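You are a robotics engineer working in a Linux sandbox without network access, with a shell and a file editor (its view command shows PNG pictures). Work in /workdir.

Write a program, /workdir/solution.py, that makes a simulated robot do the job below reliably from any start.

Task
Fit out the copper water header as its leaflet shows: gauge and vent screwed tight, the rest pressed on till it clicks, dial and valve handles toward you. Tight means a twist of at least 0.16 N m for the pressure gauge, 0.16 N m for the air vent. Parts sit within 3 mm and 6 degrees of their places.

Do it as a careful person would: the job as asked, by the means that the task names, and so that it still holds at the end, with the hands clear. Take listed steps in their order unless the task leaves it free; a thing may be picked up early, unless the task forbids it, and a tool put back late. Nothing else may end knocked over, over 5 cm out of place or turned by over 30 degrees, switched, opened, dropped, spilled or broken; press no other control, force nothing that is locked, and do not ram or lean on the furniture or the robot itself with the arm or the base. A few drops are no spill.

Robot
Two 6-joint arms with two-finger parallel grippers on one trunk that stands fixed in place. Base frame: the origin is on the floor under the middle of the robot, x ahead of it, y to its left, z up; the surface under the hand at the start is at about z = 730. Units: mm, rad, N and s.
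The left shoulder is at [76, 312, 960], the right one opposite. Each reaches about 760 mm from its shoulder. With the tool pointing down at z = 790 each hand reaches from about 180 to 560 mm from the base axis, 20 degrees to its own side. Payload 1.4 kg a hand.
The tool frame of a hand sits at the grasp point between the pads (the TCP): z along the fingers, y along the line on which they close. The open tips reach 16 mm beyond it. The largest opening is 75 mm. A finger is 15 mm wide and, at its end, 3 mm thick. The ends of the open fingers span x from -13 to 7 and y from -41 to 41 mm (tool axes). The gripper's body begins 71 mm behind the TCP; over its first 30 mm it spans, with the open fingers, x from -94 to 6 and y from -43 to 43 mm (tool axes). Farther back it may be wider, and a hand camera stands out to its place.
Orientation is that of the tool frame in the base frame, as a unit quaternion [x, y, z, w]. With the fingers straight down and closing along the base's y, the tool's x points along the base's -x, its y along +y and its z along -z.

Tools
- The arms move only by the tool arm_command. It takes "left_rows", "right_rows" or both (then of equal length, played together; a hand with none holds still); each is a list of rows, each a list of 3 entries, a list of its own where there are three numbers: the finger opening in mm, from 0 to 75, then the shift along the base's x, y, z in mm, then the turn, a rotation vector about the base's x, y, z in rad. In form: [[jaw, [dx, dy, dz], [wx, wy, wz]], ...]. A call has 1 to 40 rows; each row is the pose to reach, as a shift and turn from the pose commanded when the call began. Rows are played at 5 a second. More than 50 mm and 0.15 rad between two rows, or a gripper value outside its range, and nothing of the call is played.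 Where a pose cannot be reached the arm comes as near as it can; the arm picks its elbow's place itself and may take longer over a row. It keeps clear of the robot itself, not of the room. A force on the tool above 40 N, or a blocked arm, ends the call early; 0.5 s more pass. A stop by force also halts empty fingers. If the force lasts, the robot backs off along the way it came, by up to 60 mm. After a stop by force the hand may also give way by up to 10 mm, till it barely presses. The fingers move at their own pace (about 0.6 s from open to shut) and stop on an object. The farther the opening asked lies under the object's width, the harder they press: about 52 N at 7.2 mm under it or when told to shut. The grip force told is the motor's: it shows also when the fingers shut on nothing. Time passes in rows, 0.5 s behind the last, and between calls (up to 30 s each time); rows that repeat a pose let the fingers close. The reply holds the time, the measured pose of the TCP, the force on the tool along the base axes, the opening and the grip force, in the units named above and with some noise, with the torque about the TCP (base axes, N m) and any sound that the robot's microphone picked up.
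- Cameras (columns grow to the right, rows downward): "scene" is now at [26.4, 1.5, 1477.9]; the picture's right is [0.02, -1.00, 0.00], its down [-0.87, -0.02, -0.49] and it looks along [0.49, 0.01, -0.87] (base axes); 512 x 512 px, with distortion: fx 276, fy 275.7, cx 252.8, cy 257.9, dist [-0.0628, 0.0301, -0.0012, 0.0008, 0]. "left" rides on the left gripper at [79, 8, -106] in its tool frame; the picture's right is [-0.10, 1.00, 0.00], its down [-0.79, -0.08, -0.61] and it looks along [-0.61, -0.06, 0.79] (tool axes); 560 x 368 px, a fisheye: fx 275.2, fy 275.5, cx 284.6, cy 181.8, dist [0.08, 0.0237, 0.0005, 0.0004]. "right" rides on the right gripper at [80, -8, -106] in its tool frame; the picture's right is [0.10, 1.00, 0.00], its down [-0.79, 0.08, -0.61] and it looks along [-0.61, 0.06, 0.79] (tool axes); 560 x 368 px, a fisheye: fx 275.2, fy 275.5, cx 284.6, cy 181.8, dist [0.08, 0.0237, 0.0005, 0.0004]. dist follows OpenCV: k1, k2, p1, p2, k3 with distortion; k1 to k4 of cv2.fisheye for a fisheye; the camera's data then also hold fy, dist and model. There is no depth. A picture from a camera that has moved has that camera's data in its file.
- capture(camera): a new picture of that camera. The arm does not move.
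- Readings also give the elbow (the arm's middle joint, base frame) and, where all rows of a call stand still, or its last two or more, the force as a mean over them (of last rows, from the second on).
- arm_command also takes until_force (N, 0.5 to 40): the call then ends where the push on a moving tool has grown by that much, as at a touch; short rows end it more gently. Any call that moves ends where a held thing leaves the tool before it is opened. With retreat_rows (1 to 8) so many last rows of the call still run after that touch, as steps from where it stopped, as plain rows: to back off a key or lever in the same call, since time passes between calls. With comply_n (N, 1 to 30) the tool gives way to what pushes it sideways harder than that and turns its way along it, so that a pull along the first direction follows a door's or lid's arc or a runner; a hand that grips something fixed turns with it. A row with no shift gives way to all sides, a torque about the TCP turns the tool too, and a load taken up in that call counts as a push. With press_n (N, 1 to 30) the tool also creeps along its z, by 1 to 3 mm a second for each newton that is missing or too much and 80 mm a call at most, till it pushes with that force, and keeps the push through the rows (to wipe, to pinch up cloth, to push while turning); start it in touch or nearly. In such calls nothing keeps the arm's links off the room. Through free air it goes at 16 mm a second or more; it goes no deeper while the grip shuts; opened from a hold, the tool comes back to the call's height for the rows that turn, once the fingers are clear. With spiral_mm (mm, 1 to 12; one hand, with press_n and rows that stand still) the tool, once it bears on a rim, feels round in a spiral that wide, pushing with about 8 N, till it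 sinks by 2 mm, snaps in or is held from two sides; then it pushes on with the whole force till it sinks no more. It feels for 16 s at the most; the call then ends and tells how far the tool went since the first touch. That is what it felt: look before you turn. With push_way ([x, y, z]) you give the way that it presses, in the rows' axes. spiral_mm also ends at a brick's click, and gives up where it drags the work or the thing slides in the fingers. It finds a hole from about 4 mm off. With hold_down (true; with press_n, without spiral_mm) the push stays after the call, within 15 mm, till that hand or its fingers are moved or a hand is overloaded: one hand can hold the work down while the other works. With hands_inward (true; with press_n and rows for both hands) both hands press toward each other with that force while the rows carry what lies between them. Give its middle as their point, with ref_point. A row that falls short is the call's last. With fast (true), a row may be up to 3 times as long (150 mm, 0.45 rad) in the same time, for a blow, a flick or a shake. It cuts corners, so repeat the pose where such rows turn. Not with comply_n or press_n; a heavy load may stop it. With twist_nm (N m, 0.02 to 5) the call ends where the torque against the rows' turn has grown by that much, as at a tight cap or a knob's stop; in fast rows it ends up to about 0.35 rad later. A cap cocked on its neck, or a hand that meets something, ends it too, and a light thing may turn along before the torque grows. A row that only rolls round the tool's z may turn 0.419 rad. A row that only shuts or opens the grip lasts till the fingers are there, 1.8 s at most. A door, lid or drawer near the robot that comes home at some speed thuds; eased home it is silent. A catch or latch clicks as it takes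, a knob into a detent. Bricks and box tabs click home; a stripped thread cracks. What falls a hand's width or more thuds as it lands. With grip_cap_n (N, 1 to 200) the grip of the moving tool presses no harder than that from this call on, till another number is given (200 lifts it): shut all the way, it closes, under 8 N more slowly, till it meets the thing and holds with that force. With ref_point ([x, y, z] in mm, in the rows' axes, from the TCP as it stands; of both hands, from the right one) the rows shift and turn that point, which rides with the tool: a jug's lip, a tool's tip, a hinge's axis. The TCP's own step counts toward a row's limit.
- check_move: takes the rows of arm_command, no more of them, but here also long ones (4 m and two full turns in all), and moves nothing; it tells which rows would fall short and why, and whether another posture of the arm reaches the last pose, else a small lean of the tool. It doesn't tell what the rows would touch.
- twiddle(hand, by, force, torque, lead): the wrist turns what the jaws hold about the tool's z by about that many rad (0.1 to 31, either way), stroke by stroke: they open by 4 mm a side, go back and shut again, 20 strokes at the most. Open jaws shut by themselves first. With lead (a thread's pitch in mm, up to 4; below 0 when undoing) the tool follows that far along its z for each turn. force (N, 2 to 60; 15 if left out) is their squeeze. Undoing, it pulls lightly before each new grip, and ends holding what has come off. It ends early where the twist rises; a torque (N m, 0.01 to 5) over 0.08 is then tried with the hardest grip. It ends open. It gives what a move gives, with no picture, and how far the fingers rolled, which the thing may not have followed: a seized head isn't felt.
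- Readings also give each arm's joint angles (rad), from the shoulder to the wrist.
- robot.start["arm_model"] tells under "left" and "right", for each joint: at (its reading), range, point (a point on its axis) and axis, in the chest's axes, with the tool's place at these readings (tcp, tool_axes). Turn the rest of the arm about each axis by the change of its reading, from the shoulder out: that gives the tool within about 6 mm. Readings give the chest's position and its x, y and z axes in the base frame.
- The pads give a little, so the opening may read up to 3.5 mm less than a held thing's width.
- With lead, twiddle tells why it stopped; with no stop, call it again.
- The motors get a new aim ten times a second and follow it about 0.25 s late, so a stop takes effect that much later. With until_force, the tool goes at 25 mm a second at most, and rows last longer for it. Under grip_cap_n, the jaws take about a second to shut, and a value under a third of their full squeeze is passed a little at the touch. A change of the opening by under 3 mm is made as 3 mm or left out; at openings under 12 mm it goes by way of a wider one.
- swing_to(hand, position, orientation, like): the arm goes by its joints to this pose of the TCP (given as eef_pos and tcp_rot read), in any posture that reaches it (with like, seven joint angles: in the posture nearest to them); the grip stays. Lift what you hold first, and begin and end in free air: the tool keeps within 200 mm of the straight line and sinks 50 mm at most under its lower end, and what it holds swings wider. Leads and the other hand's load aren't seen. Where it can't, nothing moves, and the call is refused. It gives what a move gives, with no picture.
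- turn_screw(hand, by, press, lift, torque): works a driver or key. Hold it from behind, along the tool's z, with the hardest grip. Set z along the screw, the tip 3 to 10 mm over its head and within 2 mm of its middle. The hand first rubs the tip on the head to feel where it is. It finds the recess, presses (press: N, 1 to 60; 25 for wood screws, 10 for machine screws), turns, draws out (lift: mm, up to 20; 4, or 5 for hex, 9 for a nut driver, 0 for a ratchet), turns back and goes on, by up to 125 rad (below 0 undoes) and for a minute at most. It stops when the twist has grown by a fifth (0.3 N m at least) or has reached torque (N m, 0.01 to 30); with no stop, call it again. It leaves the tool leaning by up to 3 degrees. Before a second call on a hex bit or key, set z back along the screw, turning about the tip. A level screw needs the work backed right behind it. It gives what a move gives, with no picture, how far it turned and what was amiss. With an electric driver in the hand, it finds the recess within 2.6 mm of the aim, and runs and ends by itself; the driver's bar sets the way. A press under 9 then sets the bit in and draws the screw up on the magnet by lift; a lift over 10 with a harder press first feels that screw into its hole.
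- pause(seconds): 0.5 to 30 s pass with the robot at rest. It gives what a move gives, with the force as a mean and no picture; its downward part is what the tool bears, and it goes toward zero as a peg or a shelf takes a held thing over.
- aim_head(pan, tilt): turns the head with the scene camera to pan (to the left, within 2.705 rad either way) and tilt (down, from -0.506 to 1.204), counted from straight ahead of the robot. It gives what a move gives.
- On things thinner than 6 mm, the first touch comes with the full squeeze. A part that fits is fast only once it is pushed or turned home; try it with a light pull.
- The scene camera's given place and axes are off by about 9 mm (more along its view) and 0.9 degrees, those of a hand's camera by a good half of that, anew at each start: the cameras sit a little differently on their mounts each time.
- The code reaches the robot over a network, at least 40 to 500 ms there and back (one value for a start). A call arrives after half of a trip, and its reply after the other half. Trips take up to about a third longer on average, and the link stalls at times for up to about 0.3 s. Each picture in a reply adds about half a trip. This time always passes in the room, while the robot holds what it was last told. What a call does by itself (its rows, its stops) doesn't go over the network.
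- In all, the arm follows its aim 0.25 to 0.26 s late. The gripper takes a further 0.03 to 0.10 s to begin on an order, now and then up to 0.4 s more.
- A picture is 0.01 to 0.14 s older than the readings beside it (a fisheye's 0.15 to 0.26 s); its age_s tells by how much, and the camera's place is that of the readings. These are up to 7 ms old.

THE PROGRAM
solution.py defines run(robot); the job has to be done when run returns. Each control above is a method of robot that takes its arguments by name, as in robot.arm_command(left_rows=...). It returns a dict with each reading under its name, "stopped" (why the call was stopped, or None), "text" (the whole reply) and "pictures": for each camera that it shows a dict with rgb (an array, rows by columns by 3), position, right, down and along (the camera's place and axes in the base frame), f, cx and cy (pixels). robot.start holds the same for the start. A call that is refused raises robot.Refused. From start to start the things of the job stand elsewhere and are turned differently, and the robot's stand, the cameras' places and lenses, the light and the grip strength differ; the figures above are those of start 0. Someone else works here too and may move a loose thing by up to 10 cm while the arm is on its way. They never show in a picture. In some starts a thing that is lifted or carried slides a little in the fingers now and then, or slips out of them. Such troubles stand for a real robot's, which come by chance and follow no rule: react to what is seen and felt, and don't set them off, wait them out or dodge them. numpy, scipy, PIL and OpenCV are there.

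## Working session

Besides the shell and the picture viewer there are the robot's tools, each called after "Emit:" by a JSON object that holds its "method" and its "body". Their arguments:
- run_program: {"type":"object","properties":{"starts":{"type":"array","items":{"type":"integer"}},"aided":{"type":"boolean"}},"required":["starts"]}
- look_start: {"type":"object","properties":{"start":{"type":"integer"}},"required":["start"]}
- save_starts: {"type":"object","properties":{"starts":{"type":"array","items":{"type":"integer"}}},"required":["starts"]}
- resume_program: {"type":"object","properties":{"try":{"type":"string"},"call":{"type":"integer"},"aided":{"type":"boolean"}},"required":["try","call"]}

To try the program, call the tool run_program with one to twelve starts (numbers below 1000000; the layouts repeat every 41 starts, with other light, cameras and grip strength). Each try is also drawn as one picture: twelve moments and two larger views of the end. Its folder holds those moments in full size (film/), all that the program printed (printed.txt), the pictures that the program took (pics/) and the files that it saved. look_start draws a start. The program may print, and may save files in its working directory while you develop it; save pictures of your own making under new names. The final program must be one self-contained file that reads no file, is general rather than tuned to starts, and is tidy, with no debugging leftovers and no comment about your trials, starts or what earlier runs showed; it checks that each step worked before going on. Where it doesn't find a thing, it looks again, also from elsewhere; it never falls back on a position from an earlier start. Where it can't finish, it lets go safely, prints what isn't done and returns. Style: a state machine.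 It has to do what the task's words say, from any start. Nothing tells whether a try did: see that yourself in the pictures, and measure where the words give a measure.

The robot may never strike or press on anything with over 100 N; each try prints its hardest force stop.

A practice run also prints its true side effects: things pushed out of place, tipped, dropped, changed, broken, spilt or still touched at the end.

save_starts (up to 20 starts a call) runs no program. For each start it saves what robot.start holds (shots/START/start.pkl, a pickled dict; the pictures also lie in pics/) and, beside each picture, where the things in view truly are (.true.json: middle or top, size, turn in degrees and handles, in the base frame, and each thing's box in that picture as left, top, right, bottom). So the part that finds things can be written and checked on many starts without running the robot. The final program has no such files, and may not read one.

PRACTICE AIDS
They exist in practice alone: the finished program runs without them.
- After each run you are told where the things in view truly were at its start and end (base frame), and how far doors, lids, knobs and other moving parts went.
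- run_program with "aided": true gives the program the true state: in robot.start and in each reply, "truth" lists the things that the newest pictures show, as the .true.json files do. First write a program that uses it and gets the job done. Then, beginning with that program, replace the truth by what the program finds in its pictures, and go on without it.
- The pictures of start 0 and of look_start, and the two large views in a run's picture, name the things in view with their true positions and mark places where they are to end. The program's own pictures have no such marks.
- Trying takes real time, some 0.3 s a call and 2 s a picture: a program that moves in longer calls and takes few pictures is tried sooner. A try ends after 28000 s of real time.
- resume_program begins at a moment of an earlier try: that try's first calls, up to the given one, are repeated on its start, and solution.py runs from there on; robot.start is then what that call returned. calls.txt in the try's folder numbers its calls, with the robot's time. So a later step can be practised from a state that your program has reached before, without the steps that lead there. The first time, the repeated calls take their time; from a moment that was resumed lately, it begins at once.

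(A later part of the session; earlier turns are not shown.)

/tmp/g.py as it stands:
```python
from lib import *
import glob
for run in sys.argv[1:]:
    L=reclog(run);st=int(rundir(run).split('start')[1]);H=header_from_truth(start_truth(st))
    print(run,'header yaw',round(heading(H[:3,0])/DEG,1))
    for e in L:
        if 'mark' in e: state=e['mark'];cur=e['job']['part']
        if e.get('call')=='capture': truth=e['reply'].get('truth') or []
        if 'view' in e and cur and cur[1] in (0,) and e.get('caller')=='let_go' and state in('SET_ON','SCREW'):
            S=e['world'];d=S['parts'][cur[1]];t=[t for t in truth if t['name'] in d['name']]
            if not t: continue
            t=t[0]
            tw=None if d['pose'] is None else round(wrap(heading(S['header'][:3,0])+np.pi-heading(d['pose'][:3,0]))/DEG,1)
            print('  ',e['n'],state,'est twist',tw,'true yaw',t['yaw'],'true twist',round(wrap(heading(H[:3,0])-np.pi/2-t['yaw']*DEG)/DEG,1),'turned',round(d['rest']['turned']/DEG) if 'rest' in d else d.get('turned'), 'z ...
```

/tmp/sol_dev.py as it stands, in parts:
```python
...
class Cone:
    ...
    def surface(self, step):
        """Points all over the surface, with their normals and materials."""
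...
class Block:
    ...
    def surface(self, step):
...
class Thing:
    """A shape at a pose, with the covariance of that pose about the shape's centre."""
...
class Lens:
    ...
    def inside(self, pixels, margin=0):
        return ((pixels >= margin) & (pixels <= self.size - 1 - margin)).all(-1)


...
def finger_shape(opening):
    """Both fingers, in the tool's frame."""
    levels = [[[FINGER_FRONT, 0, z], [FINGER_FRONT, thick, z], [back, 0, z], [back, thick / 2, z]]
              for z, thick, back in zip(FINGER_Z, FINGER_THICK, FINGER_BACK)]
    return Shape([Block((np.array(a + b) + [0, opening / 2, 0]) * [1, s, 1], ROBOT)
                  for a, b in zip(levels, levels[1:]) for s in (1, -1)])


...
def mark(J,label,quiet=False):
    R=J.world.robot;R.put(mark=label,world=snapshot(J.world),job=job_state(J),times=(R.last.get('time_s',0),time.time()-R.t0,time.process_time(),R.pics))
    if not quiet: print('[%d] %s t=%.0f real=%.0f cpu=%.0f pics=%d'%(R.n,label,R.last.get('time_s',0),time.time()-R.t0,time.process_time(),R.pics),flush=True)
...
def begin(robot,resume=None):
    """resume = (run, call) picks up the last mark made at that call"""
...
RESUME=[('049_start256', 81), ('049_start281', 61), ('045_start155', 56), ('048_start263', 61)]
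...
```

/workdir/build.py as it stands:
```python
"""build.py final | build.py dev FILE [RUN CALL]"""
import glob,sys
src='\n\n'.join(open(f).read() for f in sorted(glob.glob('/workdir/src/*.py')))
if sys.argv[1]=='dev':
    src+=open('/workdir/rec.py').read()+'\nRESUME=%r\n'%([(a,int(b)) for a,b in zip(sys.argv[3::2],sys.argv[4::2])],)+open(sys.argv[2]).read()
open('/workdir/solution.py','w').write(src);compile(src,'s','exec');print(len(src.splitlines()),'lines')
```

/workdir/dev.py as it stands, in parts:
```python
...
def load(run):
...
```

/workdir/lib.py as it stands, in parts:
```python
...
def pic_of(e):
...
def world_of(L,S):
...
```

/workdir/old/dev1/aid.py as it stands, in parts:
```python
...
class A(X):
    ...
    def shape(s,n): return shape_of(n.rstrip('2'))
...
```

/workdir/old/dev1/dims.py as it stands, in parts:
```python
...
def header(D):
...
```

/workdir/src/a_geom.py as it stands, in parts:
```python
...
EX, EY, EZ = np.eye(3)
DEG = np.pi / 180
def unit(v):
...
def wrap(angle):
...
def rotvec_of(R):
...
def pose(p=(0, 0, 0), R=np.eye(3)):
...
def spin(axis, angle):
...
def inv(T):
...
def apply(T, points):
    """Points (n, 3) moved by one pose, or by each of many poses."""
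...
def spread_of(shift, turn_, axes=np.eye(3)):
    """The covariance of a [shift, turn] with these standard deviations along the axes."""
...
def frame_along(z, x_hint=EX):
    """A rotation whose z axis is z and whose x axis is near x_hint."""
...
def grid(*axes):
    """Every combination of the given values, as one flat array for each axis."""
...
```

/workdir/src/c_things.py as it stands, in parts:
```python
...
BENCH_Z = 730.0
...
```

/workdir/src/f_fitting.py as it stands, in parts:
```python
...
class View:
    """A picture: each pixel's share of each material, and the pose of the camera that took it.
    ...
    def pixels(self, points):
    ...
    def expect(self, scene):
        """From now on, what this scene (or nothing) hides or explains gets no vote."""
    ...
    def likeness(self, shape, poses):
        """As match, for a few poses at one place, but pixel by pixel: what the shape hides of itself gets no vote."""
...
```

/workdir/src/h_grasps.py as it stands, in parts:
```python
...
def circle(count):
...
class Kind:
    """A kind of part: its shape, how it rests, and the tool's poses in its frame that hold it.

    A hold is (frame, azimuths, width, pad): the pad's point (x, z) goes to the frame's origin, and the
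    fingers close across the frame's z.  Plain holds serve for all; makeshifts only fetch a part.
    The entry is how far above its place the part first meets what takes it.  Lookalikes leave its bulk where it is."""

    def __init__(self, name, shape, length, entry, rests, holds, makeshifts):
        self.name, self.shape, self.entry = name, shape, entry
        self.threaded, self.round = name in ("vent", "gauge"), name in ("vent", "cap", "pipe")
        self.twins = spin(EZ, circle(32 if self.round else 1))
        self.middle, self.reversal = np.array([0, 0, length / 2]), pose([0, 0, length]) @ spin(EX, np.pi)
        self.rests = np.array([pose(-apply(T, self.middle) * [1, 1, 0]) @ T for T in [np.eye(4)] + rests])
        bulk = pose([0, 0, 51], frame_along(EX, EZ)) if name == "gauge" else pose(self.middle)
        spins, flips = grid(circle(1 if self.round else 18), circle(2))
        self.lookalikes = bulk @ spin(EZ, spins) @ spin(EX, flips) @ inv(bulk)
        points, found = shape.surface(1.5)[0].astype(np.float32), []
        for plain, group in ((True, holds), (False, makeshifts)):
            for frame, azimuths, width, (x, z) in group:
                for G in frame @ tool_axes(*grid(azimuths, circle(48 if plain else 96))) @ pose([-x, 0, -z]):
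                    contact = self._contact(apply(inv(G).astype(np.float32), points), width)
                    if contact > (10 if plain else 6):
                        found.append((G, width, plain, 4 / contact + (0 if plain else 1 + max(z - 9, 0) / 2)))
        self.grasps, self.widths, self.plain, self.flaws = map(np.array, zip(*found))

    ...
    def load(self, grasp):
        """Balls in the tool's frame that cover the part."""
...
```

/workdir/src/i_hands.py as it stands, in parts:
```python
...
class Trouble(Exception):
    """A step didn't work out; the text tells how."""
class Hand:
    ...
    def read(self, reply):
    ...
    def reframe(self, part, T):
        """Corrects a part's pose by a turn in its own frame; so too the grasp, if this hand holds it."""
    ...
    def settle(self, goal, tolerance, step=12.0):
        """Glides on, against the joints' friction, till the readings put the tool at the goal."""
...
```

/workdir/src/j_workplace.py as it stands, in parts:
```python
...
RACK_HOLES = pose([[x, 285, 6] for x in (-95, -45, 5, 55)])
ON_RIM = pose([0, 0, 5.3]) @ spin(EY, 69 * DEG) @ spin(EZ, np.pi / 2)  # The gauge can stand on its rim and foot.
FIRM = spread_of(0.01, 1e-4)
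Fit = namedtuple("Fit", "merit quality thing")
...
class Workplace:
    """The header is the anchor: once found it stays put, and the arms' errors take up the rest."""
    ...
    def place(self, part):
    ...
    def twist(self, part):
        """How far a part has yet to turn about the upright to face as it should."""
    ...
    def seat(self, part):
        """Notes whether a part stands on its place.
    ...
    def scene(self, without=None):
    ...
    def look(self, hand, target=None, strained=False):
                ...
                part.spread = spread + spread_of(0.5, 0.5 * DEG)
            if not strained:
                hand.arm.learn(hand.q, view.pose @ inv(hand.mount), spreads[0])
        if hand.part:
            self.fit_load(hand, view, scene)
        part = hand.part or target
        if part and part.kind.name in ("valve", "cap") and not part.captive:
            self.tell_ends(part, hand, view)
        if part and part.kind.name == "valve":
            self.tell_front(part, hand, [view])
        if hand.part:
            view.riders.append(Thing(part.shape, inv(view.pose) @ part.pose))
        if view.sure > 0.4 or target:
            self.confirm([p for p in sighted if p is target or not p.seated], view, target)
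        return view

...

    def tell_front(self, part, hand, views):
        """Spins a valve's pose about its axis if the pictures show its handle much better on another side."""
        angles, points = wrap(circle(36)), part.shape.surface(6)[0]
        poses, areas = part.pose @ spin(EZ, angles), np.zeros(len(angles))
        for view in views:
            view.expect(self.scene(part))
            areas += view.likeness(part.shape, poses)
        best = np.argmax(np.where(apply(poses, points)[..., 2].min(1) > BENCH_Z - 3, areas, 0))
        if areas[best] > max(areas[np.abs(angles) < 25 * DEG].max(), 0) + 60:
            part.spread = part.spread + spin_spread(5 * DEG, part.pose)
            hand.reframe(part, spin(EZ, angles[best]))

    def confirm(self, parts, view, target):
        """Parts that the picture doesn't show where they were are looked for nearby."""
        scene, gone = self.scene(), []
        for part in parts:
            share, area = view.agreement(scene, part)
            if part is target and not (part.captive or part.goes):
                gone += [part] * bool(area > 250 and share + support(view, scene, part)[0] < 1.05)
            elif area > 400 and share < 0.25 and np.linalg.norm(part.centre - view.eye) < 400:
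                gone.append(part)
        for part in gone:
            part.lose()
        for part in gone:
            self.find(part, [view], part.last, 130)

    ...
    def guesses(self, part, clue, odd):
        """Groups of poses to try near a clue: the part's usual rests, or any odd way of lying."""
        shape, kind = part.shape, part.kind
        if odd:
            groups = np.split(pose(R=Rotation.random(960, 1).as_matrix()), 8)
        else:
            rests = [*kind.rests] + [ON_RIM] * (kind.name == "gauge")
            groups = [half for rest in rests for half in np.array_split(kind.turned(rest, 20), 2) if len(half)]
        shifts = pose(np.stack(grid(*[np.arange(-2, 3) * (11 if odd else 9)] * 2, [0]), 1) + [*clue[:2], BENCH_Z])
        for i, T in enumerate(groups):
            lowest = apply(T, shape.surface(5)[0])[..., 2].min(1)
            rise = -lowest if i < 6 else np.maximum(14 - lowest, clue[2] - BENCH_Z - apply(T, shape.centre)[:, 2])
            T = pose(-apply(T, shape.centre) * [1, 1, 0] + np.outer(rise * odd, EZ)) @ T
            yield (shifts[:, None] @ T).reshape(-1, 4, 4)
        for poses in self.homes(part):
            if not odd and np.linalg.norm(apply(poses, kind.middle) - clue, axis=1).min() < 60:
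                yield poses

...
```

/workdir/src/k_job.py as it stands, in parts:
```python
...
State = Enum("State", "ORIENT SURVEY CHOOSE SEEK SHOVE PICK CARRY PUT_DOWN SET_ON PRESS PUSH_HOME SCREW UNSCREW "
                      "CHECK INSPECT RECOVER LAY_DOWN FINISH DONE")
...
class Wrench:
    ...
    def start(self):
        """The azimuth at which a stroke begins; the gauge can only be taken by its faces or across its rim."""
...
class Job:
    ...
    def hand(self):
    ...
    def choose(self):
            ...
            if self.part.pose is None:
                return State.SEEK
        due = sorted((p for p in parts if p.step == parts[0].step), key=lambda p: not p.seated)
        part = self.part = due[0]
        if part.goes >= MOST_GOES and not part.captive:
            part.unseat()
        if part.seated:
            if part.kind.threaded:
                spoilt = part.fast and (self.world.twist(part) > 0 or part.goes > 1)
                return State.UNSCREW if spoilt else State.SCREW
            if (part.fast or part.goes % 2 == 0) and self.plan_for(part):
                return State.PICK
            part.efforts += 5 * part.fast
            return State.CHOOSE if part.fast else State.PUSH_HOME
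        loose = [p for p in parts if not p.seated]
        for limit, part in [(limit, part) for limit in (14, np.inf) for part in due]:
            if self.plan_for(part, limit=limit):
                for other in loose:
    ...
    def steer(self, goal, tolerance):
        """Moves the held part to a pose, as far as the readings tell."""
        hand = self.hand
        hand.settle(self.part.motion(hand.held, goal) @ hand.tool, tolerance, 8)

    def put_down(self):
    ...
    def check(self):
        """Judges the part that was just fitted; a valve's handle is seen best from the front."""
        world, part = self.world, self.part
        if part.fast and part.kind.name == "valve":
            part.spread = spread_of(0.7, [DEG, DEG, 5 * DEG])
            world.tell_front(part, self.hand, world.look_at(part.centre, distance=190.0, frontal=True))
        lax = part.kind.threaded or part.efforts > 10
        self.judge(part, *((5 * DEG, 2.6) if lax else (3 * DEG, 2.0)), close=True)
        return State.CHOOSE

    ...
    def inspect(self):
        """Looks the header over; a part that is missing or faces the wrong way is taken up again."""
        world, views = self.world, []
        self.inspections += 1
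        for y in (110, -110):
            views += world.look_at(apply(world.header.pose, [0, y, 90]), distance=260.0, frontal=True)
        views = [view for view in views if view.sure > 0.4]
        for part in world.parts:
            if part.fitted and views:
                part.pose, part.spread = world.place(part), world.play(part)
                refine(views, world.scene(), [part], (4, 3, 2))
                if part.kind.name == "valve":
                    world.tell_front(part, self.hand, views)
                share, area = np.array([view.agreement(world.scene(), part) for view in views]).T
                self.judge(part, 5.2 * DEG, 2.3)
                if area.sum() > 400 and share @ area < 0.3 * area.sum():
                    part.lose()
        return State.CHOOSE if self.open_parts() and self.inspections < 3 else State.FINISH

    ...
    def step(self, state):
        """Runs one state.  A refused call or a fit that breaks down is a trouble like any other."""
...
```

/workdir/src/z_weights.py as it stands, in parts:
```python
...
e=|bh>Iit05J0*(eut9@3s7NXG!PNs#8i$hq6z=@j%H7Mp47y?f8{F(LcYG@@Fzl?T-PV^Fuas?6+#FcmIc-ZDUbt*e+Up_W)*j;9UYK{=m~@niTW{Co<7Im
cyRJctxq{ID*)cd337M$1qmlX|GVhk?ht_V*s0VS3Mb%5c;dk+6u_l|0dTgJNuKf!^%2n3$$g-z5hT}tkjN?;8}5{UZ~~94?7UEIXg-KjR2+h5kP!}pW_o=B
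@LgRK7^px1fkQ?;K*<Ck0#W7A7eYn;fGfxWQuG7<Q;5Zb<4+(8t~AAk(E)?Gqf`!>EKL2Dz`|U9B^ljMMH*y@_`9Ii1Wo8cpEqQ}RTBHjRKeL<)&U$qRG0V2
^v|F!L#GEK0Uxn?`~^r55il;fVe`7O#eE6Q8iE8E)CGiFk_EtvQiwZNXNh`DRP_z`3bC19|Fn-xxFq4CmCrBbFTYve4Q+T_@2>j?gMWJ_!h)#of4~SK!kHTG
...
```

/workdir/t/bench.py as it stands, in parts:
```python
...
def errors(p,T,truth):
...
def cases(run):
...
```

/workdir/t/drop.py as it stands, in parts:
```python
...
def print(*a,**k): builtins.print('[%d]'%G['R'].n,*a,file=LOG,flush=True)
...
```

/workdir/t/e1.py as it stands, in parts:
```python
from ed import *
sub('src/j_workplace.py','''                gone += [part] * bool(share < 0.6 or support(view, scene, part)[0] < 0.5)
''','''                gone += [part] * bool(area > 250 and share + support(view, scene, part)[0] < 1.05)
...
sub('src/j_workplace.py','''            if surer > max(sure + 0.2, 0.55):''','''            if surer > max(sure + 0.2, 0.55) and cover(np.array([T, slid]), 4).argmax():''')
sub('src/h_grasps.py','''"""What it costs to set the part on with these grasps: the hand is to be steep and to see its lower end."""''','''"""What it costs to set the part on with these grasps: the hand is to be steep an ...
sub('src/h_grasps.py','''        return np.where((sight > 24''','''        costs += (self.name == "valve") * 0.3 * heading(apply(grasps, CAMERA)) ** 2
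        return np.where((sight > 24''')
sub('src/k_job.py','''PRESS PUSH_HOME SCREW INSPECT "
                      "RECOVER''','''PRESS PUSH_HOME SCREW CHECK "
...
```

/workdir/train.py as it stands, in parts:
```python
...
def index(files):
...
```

View /workdir/v/a.png

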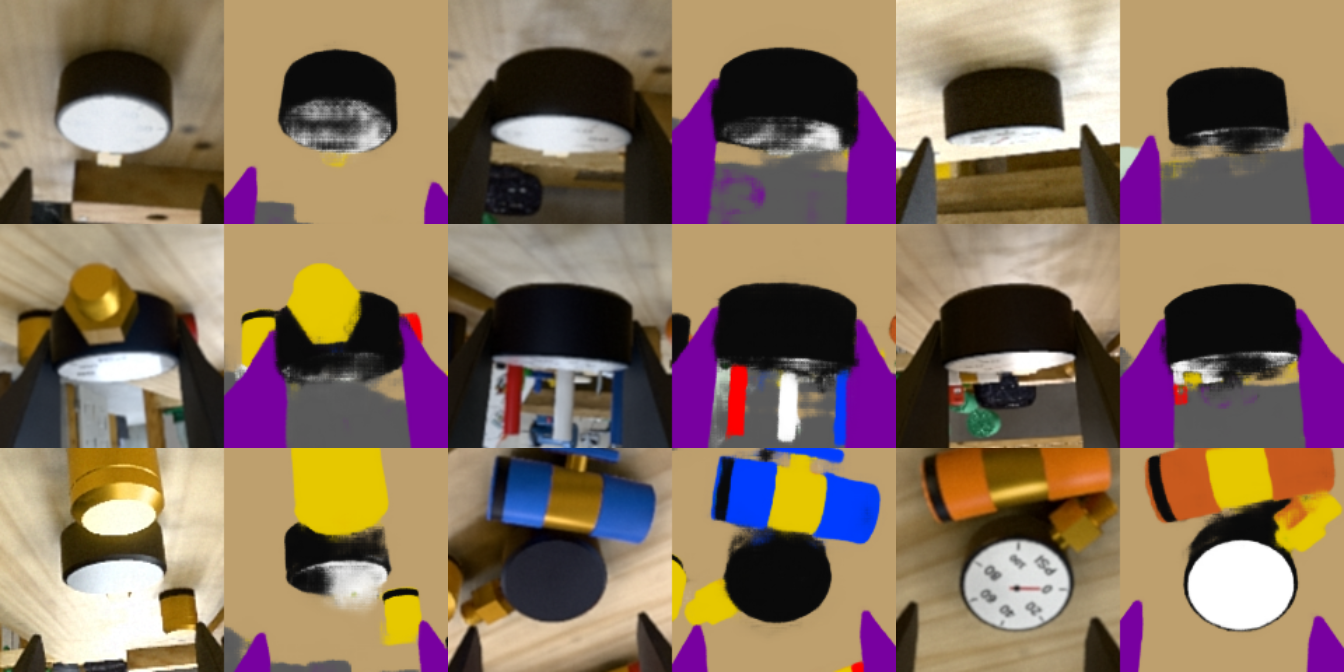

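```bash
cd /workdir && cat > t/td2.py <<'E'
"""td2.py out.pkl step RUN...: lookalike scores of the loose or held gauge in recorded looks"""
from bench import *
out=[];bulk=pose([0,0,51],frame_along(EX,EZ));a,f=grid(circle(36),circle(2));TURNS=bulk@spin(EZ,a)@spin(EX,f)@inv(bulk)
for run in sys.argv[3:]:
    cs=[c for c in cases(run) if c['cur']==0 and c['state'] not in('SCREW','INSPECT','CHECK')]
    for c in cs[::int(sys.argv[2])]:
        W=world_of(c['L'],c['old']['world'])
        part=W.parts[0];hand=W.hands[c['side']]
        if part.pose is None or c['caller'] in('look_at',): continue
        v=View(pic_of(c['cap']),c['old']['view']);v.riders=[Thing(finger_shape(round(hand.width,1)),hand.fingers.pose)]
        if not v.lens.inside(v.pixels(part.centre),0): continue
        D=c['H']@inv(W.header.pose);e=errors(part,D@part.pose,c['cap']['reply'].get('truth') or [])
        v.expect(W.scene(part));t0=time.process_time();sc=v.likeness(part.shape,part.pose@TURNS);dt=time.process_time()-t0;low=apply(part.pose@TURNS,part.shape.surface(6)[0])[...,2].min(1)
        out.append(dict(run=run,n=c['n'],state=c['state'],caller=c['caller'],held=bool(hand.part),e=e,sc=np.array(sc),a=a,f=f,dt=dt,low=low,T=part.pose,far=np.linalg.norm(part.centre-v.eye),face=unit(v.eye-apply(part.pose,51*EZ))@part.pose[:3,0],sure=c['old']['sure']))
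pickle.dump(out,open(sys.argv[1],'wb'))
E
cat > t/td2s.py <<'E'
from lib import *
R=sum([pickle.load(open(f,'rb')) for f in sys.argv[1:]],[])
print(len(R),np.mean([r['dt'] for r in R]))
good=[]
for r in R:
    s=r['sc'].copy();a=np.abs(wrap(r['a']));f=r['f']>1;near=(a<25*DEG)&~f;s[~near&(r['low']<727)]=-1e4;e=r['e']
    sp=~near&~f;gain=s[sp].max()-max(s[near].max(),0);k=np.flatnonzero(sp)[s[sp].argmax()];gf=s[f].max()-max(s[near].max(),0)
    wrong=e is not None and (np.linalg.norm(e[:3])>7)
    if wrong or gain>15 or gf>100: print(r['run'][4:],r['n'],r['state'],r['caller'],'held' if r['held'] else '',e if e is None else e.round(0),'face %.2f'%r['face'],'spin %.0f at %d'%(gain,r['a'][k]/DEG),'flip %.0f'%gf,'own %.0f'%s[0],'WRONG'*bool(wrong))
    else: good.append(gain)
print(np.percentile(good,[5,25,50,75,95]))
E
A=$(cd runs; ls -d 064_* 068_* 049_*); B=$(cd runs; ls -d 061_* 048_* 047_start22*)
(cd t; time ../py td2.py /tmp/td1.pkl 1 $A > /tmp/td1.txt 2>&1 &  time ../py td2.py /tmp/td2.pkl 1 $B > /tmp/td2.txt 2>&1; wait); cat /tmp/td1.txt /tmp/td2.txt | tail; cd t; ../py td2s.py /tmp/td1.pkl /tmp/td2.pkl
```

```text
1371 0.06849018257549276
start276 314 CARRY watch_load held [ -3.   1.   9. -11.  -1.] face -0.08 spin 19 at 29 flip 19 own 234 WRONG
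start276 317 RECOVER recover held [ -2.   2.   9. -11.  -1.] face -0.08 spin 14 at 29 flip 14 own 315 WRONG
start276 319 CARRY watch_load held [ -1.   3.  10. -11.  -1.] face -0.08 spin 5 at 29 flip 5 own 357 WRONG
start329 305 PICK follow  [ -9. -14.  -1.   3.  75.] face 0.83 spin -10918 at 29 flip -10918 own 677 WRONG
start329 307 PICK follow  [ -8. -14.  -0.   1.  74.] face 0.81 spin 13 at 330 flip -1164 own 681 WRONG
start329 313 PICK pick held [ -8. -12.  -1.   0.  74.] face 0.78 spin 325 at 280 flip -767 own 679 WRONG
start329 315 CARRY watch_load held [ 13. -10.   0.   0.  74.] face 0.77 spin 387 at 290 flip -712 own 703 WRONG
start329 321 PUT_DOWN let_go  [ 12. -10.   0.   1.  74.] face 0.85 spin 407 at 290 flip -862 own 776 WRONG
start329 323 PICK follow  [ 12. -10.   1.  -1.  74.] face 1.00 spin 332 at 290 flip -1180 own 838 WRONG
start329 325 PICK follow  [ 12. -10.   1.  -1.  74.] face 1.00 spin 331 at 290 flip -1160 own 844 WRONG
start329 332 PICK follow  [12. -8.  1.  0. 68.] face 0.46 spin 223 at 290 flip -22 own 640 WRONG
start329 334 PICK follow  [13. -9.  0.  1. 68.] face 0.31 spin 151 at 290 flip -91 own 627 WRONG
start329 367 PICK follow  [-0. -1. -0.  1. -1.] face 0.55 spin -30 at 29 flip 141 own 445 
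start329 376 RECOVER recover held [ 17. -15.  26. -61. 136.] face 0.33 spin -245 at 180 flip -245 own -387 WRONG
start329 378 CARRY watch_load held [  -3.   29.  -21.  -70. -110.] face 0.33 spin -167 at 189 flip -167 own -312 WRONG
start338 81 PICK follow  [  -4.   27.   -0.    0. -160.] face -0.84 spin 234 at 200 flip -1022 own 621 WRONG
start338 83 PICK follow  [  -4.   27.   -1.    0. -159.] face -0.79 spin 75 at 200 flip -1067 own 652 WRONG
start338 87 PICK pick held [  -7.   27.    0.    0. -171.] face -0.72 spin 175 at 189 flip -856 own 706 WRONG
start338 89 CARRY watch_load held [  23.   18.   -2.    1. -172.] face -0.72 spin 173 at 189 flip -858 own 766 WRONG
start338 95 PUT_DOWN let_go  [  22.   18.   -1.    2. -170.] face -0.80 spin 330 at 189 flip -855 own 828 WRONG
start338 97 PICK follow  [  21.   18.    0.    0. -170.] face -1.00 spin 369 at 189 flip -1132 own 874 WRONG
start338 99 PICK follow  [  21.   18.    0.    0. -170.] face -1.00 spin 366 at 189 flip -1124 own 865 WRONG
start338 103 PICK pick held [  23.   18.    0.    0. -170.] face -1.00 spin 369 at 189 flip -1133 own 872 WRONG
start338 105 CARRY watch_load held [   2.    1.  -29. -170.  180.] face -1.00 spin 353 at 189 flip -1137 own 752 WRONG
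start349 31 PICK follow  [-5. -1.  1. 26.  1.] face -0.02 spin 30 at 280 flip 31 own 451 
start359 192 PICK follow  [-24.   4.  -1.   2.  -0.] face -0.04 spin 183 at 219 flip 183 own 394 WRONG
start359 194 PICK follow  [-24.   4.  -1.   2.  -0.] face -0.03 spin 154 at 219 flip 154 own 373 WRONG
start359 198 PICK pick held [-24.   4.  -1.   2.   0.] face -0.02 spin 217 at 219 flip 216 own 343 WRONG
start359 200 CARRY watch_load held [  -4.    7.  -23. -138. -179.] face -0.03 spin 237 at 59 flip 235 own -36 WRONG
start360 149 PICK follow  [ 2.  0.  1.  0. -0.] face 0.20 spin -3 at 330 flip 149 own 462 
start366 89 PICK pick held [  3.  -5. -11. -27.   1.] face -0.28 spin -5 at 330 flip -312 own 608 WRONG
start366 91 CARRY watch_load held [  4.   5. -10. -28.  -2.] face -0.29 spin -3 at 330 flip -333 own 545 WRONG
start366 126 PICK pick held [  3.  -3. -10. -26.   2.] face -0.24 spin -3 at 330 flip -235 own 603 WRONG
start366 128 CARRY watch_load held [  5.   4.  -7. -23.  -2.] face -0.33 spin -7 at 330 flip -407 own 536 WRONG
start366 151 CARRY watch_load held [ 0. -1. -0. -0. -0.] face 0.31 spin -278 at 119 flip 238 own 346 
start366 168 PICK pick held [-0. -1.  1.  1. -1.] face 0.17 spin 0 at 40 flip 109 own 475 
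[-328.24 -166.94  -78.4   -33.19    0.  ]
real	3m28.392s
user	3m7.398s
sys	0m8.838s

real	6m43.302s
user	6m21.704s
sys	0m9.958s
```

```bash
cd /workdir && cat > /tmp/ed1.py <<'E'
def sub(f,a,b):
    s=open(f).read();assert s.count(a)==1,(f,a,s.count(a));open(f,'w').write(s.replace(a,b))
H,J,K='src/h_grasps.py','src/j_workplace.py','src/k_job.py'
sub(H,'''    The entry is how far above its place the part first meets what takes it.  Lookalikes leave its bulk where it is."""
''','''    The entry is how far above its place the part first meets what takes it.  Lookalikes leave its bulk where it is;
    so do facings, each with the area (mm2) that has to speak for it: more for a dial, as either face can glare."""
''')
sub(H,'''        self.lookalikes = bulk @ spin(EZ, spins) @ spin(EX, flips) @ inv(bulk)
''','''        self.lookalikes = bulk @ spin(EZ, spins) @ spin(EX, flips) @ inv(bulk)
        spins, flips = grid(wrap(circle(36)), circle(2 if name == "gauge" else 1))
        self.facings = bulk @ spin(EZ, spins) @ spin(EX, flips) @ inv(bulk)
        self.proofs = np.where(flips > 0, 360, 60 * (np.abs(spins) > 25 * DEG))
''')
sub(J,'''        if part and part.kind.name == "valve":
            self.tell_front(part, hand, [view])
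''','''        if part and not part.kind.round:
            self.tell_front(part, hand, [view])
''')
s=open(J).read();a=s.index('    def tell_front(');b=s.index('    def confirm(')
open(J,'w').write(s[:a]+'''    def tell_front(self, part, hand, views):
        """Turns a part's pose round if the pictures show its handle, dial or foot much better on another side."""
        facings, proofs = part.kind.facings, part.kind.proofs
        poses, areas = part.pose @ facings, np.zeros(len(facings))
        for view in views:
            view.expect(self.scene(part))
            areas += view.likeness(part.shape, poses)
        clear = apply(poses, part.shape.surface(6)[0])[..., 2].min(1) > BENCH_Z - 3
        possible = facings[:, 2, 2] > 0.999 if part.seated else clear
        gains = possible * (areas - proofs - max(areas[proofs == 0].max(), 0))
        if gains.max() > 0:
            part.spread = part.spread + spread_of(0.01, 5 * DEG)
            hand.reframe(part, facings[gains.argmax()])
            if part.seated and not part.captive:
                self.seat(part)

'''+s[b:])
sub(K,'''                spoilt = part.fast and (self.world.twist(part) > 0 or part.goes > 1)
''','''                spoilt = part.fast and (part.goes > 1 or not -45 * DEG < self.world.twist(part) <= 0)
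''')
sub(K,'''        """Moves the held part to a pose, as far as the readings tell."""
        hand = self.hand
        hand.settle(self.part.motion(hand.held, goal) @ hand.tool, tolerance, 8)
''','''        """Moves the held part the last bit of the way to a pose, as far as the readings tell."""
        motion = self.part.motion(self.hand.held, goal)
        if np.linalg.norm(rotvec_of(motion)) > 40 * DEG:
            raise Trouble("the %s sits otherwise in the fingers" % self.part.name)
        self.hand.settle(motion @ self.hand.tool, tolerance, 8)
''')
sub(K,'''        """Judges the part that was just fitted; a valve's handle is seen best from the front."""
        world, part = self.world, self.part
        if part.fast and part.kind.name == "valve":
            part.spread = spread_of(0.7, [DEG, DEG, 5 * DEG])
''','''        """Judges the part that was just fitted; a handle or a dial is seen best from the front."""
        world, part = self.world, self.part
        if part.fast and not part.kind.round:
            part.spread = part.spread if part.kind.threaded else spread_of(0.7, [DEG, DEG, 5 * DEG])
''')
sub(K,'''                if part.kind.name == "valve":
                    world.tell_front(part, self.hand, views)
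''','''                if not part.kind.round:
                    world.tell_front(part, self.hand, views)
''')
E
./py /tmp/ed1.py && grep -n "spin_spread" src/*.py; sed -n 60,127p src/a_geom.py
cat > t/gauge1.py <<'E'
_tf=Workplace.tell_front
def tf(W,part,hand,views):
    T=part.pose
    if MUTE and part.kind.name=='gauge' and not part.fast and not SEEN: return
    _tf(W,part,hand,views)
    if not np.allclose(T,part.pose): print('  TURNED [%d]'%W.robot.n,part.name,rotvec_of(inv(T)@part.pose)/DEG,'seated',part.seated,'captive',part.captive);SEEN.append(1)
Workplace.tell_front=tf
SEEN=[]
def run(robot):
    J=begin(robot,RESUME);R=J.world.robot;state=State[R.label];g=J.world.parts[0]
    while state is not State.DONE and not g.fitted and J.troubles<8:
        mark(J,state.name)
        state=J.step(state)
        if J.part is g and g.pose is not None: print('    gauge',g.pose[:3,3],'x',g.pose[:3,0],'twist %.1f'%(J.world.twist(g)/DEG),'turned %.0f'%(g.turned/DEG))
    mark(J,'END')
E
(echo "MUTE=False"; cat t/gauge1.py) > /tmp/g.py; ./py build.py dev /tmp/g.py
```

```text
src/a_geom.py:90:def spin_spread(angle, T):
src/j_workplace.py:262:            load = Thing(part.shape, start, spread + spin_spread(3 * DEG, expected))
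src/j_workplace.py:277:            wide = spread_of([5, 0.5, 5], [2 * DEG, 12 * DEG, 2 * DEG], tool) + spin_spread(8 * DEG, T)

def inv(T):
    Rt = np.swapaxes(T[..., :3, :3], -1, -2)
    return pose(-(Rt @ T[..., :3, 3:])[..., 0], Rt)


def rigid(T):
    """The pose, rid of the rounding errors that would grow from fit to fit."""
    return pose(T[:3, 3], turn(rotvec_of(T)))


def apply(T, points):
    """Points (n, 3) moved by one pose, or by each of many poses."""
    points = np.asarray(points, float)
    if points.ndim == 1:
        return T[..., :3, :3] @ points + T[..., :3, 3]
    return points @ np.swapaxes(T[..., :3, :3], -1, -2) + T[..., None, :3, 3]


def nudge(shift, rotvec, centre):
    """The motion that turns about centre and then shifts."""
    R = turn(rotvec)
    return pose(np.asarray(shift) + centre - R @ centre, R)


def spread_of(shift, turn_, axes=np.eye(3)):
    """The covariance of a [shift, turn] with these standard deviations along the axes."""
    return block_diag(*(axes[:3, :3] @ np.diag(np.broadcast_to(a, 3) ** 2) @ axes[:3, :3].T for a in (shift, turn_)))


def spin_spread(angle, T):
    """The spread of a pose that is only unsure of its spin about its own z."""
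    return spread_of(0.01, [1e-4, 1e-4, angle], T)


def difference(T, origin, centre):
    """The [shift, turn] that nudge needs to bring origin to T."""
    motion = T @ inv(origin)
    return np.concatenate([apply(motion, centre) - centre, rotvec_of(motion)], -1)


def line(start, goal, step, swing):
    """Poses from start (left out) straight to goal, at most step and swing apart."""
    move = difference(goal, start, start[:3, 3])
    count = 1 + int(max(np.linalg.norm(move[:3]) / step, np.linalg.norm(move[3:]) / swing))
    moves = np.outer(np.arange(1, count + 1) / count, move)
    return nudge(moves[:, :3], moves[:, 3:], start[:3, 3]) @ start


def raised(T, height):
    return pose([0, 0, height]) @ T


def frame_along(z, x_hint=EX):
    """A rotation whose z axis is z and whose x axis is near x_hint."""
    z = unit(np.asarray(z, float))
    y = np.cross(z, x_hint)
    y = unit(y if np.linalg.norm(y) > 1e-6 else np.cross(z, EY))
    return np.stack([np.cross(y, z), y, z], 1)


def heading(v):
    return np.arctan2(v[..., 1], v[..., 0])


def grid(*axes):
    """Every combination of the given values, as one flat array for each axis."""
    return [a.ravel() for a in np.meshgrid(*axes, indexing="ij")]
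4036 lines
```

Emit:
{"method": "run_program", "body": {"starts": [424], "aided": true}}

```text
start 424: the program ran to its end; ended at 460 s after 186 calls; force stops 0; side effects: none; picture: runs/071_start424/film.png
truly, at the start (base frame, mm): red valve middle [338.0, 60.0, 741.0], turned -159.0 degrees; red pipe middle [415.0, 265.0, 781.0], turned 90.0 degrees; blue valve middle [251.0, 95.0, 741.0], turned -132.0 degrees; blue pipe middle [315.0, 265.0, 781.0], turned 90.0 degrees; white valve middle [555.0, -161.0, 741.0], turned 38.0 degrees; white pipe middle [365.0, 265.0, 781.0], turned 90.0 degrees; orange valve middle [437.0, 338.0, 741.0], turned 7.0 degrees; orange pipe middle [465.0, 265.0, 781.0], turned 90.0 degrees; stop cap middle [551.0, 140.0, 745.0], turned 32.0 degrees; stop cap middle [240.0, -118.0, 745.0], turned 120.0 degrees; pressure gauge middle [226.0, -77.0, 749.0], turned -20.0 degrees; air vent middle [294.0, -204.0, 746.0], turned 119.0 degrees; thumb nut middle [305.0, 385.0, 737.0], turned 90.0 degrees; thumb nut middle [375.0, 385.0, 737.0], turned 90.0 degrees; red crank middle [485.0, 378.0, 745.0], turned -90.0 degrees; clear cover middle [270.0, 558.0, 746.0], turned -90.0 degrees
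truly, at the end (base frame, mm): red valve middle [338.0, 60.0, 741.0], turned -159.0 degrees; red pipe middle [415.0, 265.0, 781.0], turned 90.0 degrees; blue valve middle [251.0, 95.0, 741.0], turned -132.0 degrees; blue pipe middle [315.0, 265.0, 781.0], turned 90.0 degrees; white valve middle [555.0, -161.0, 741.0], turned 38.0 degrees; white pipe middle [365.0, 265.0, 781.0], turned 90.0 degrees; orange valve middle [437.0, 338.0, 741.0], turned 7.0 degrees; orange pipe middle [465.0, 265.0, 781.0], turned 90.0 degrees; stop cap middle [551.0, 140.0, 745.0], turned 32.0 degrees; stop cap middle [240.0, -118.0, 745.0], turned 120.0 degrees; pressure gauge middle [410.0, 170.0, 823.0], turned -89.0 degrees; air vent middle [294.0, -204.0, 746.0], turned 119.0 degrees; thumb nut middle [375.0, 385.0, 737.0], turned 90.0 degrees; red crank middle [485.0, 378.0, 745.0], turned -90.0 degrees; thumb nut middle [305.0, 385.0, 737.0], turned 90.0 degrees; leaflet middle [702.0, 113.0, 863.0], turned -90.0 degrees
[0] ORIENT t=0 real=6 cpu=7 pics=0
[4] SURVEY t=18 real=21 cpu=8 pics=1
[25] CHOOSE t=70 real=123 cpu=60 pics=11
[25] SEEK t=70 real=123 cpu=60 pics=11
[30] CHOOSE t=118 real=158 cpu=63 pics=13
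    gauge [190.54 -72.94 736.82] x [-0.34 -0.94 -0.  ] twist -69.5 turned 0
[30] PICK t=118 real=159 cpu=64 pics=13
    gauge [190.8  -73.61 763.22] x [-0.33 -0.94  0.02] twist -70.1 turned 0
[39] CARRY t=143 real=185 cpu=68 pics=16
    gauge [298.51 149.36 758.4 ] x [ 0.93 -0.37 -0.01] twist -157.4 turned 0
[41] PUT_DOWN t=152 real=202 cpu=69 pics=17
    gauge [301.58 155.98 729.7 ] x [ 0.92 -0.39 -0.  ] twist -156.4 turned 0
[48] CHOOSE t=162 real=219 cpu=70 pics=18
    gauge [301.58 155.98 729.7 ] x [ 0.92 -0.39 -0.  ] twist -156.4 turned 0
[48] PICK t=162 real=220 cpu=71 pics=18
    gauge [300.09 155.27 756.55] x [ 0.92 -0.38 -0.01] twist -157.1 turned 0
[58] CARRY t=188 real=251 cpu=73 pics=21
    gauge [404.73 166.23 817.47] x [-1.    0.    0.01] twist 0.5 turned 0
[61] SET_ON t=200 real=274 cpu=74 pics=22
    gauge [405.47 164.36 790.07] x [-1.   -0.01  0.01] twist 0.1 turned 0
[79] CHOOSE t=231 real=331 cpu=80 pics=27
    gauge [405.47 164.36 790.07] x [-1.   -0.01  0.01] twist 0.1 turned 0
[79] SCREW t=231 real=331 cpu=80 pics=27
    gauge [405.65 164.19 784.31] x [-1.   -0.01 -0.  ] twist -0.2 turned 1445
[184] CHECK t=456 real=620 cpu=91 pics=38
    gauge [405.69 164.17 784.98] x [-1.   -0.02 -0.  ] twist -0.4 turned 1445
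[186] END t=460 real=626 cpu=92 pics=39
```

```bash
cd /workdir && cat > /tmp/ed2.py <<'E'
def sub(f,a,b):
    s=open(f).read();assert s.count(a)==1,(f,a,s.count(a));open(f,'w').write(s.replace(a,b))
J='src/j_workplace.py'
sub(J,'''ON_RIM = pose([0, 0, 5.3]) @ spin(EY, 69 * DEG) @ spin(EZ, np.pi / 2)  # The gauge can stand on its rim and foot.
''','''# The gauge can stand on its rim and foot, with its dial to either side.
ON_RIM = pose([0, 0, 5.3]) @ spin(EY, 69 * DEG) @ spin(EZ, np.array([90, -90]) * DEG)
''')
sub(J,'''[*kind.rests] + [ON_RIM] * (kind.name == "gauge")''','''[*kind.rests] + [*ON_RIM] * (kind.name == "gauge")''')
E
./py /tmp/ed2.py; cat > t/gauge2.py <<'E'
_tf=Workplace.tell_front
def tf(W,part,hand,views):
    T=part.pose;_tf(W,part,hand,views)
    if not np.allclose(T,part.pose): print('  TURNED [%d]'%W.robot.n,part.name,rotvec_of(inv(T)@part.pose)/DEG,'seated',part.seated,'captive',part.captive)
Workplace.tell_front=tf
def run(robot):
    J=begin(robot,RESUME);R=J.world.robot;state=State[R.label];g=J.world.parts[0];half=spin(EZ,np.pi)
    when=[State.SET_ON,State.SCREW][int(abs(robot.start['left_eef_pos'][1]))%2];print('wrong after',when);g.place=g.place@half
    while state is not State.DONE and not g.fitted and J.troubles<8:
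        mark(J,state.name,True);old=state
        state=J.step(state)
        if old is when and state is not State.RECOVER and J.part is g: g.place=g.place@half;g.pose=g.pose@half;when=None;print('  belief flipped')
        if J.part is g and g.pose is not None and old is not State.CHOOSE: print('[%d]'%R.n,old.name,g.pose[:3,3].round(),'twist %.1f'%(J.world.twist(g)/DEG),'turned %.0f'%(g.turned/DEG))
    mark(J,'END')
E
./py build.py dev t/gauge2.py; ./py - <<'E'
import pickle
for s in (1,14,4,8,12,13,15,16,17,22): 
    d=pickle.load(open(f'/workdir/shots/{s}/start.pkl','rb'));print(s,d['left_eef_pos'],int(abs(d['left_eef_pos'][1]))%2)
E
```

```text
4035 lines
1 [277.1, 443.8, 981.1] 1
14 [321.0, 231.5, 981.1] 1
4 [309.5, 244.8, 1001.3] 0
8 [290.2, 417.9, 979.5] 1
12 [287.1, 271.8, 1010.4] 1
13 [315.9, 108.9, 981.2] 0
15 [284.8, 421.8, 978.2] 1
16 [338.7, 203.8, 981.2] 1
17 [284.0, 425.7, 978.9] 1
22 [240.7, 483.8, 1001.3] 1
```

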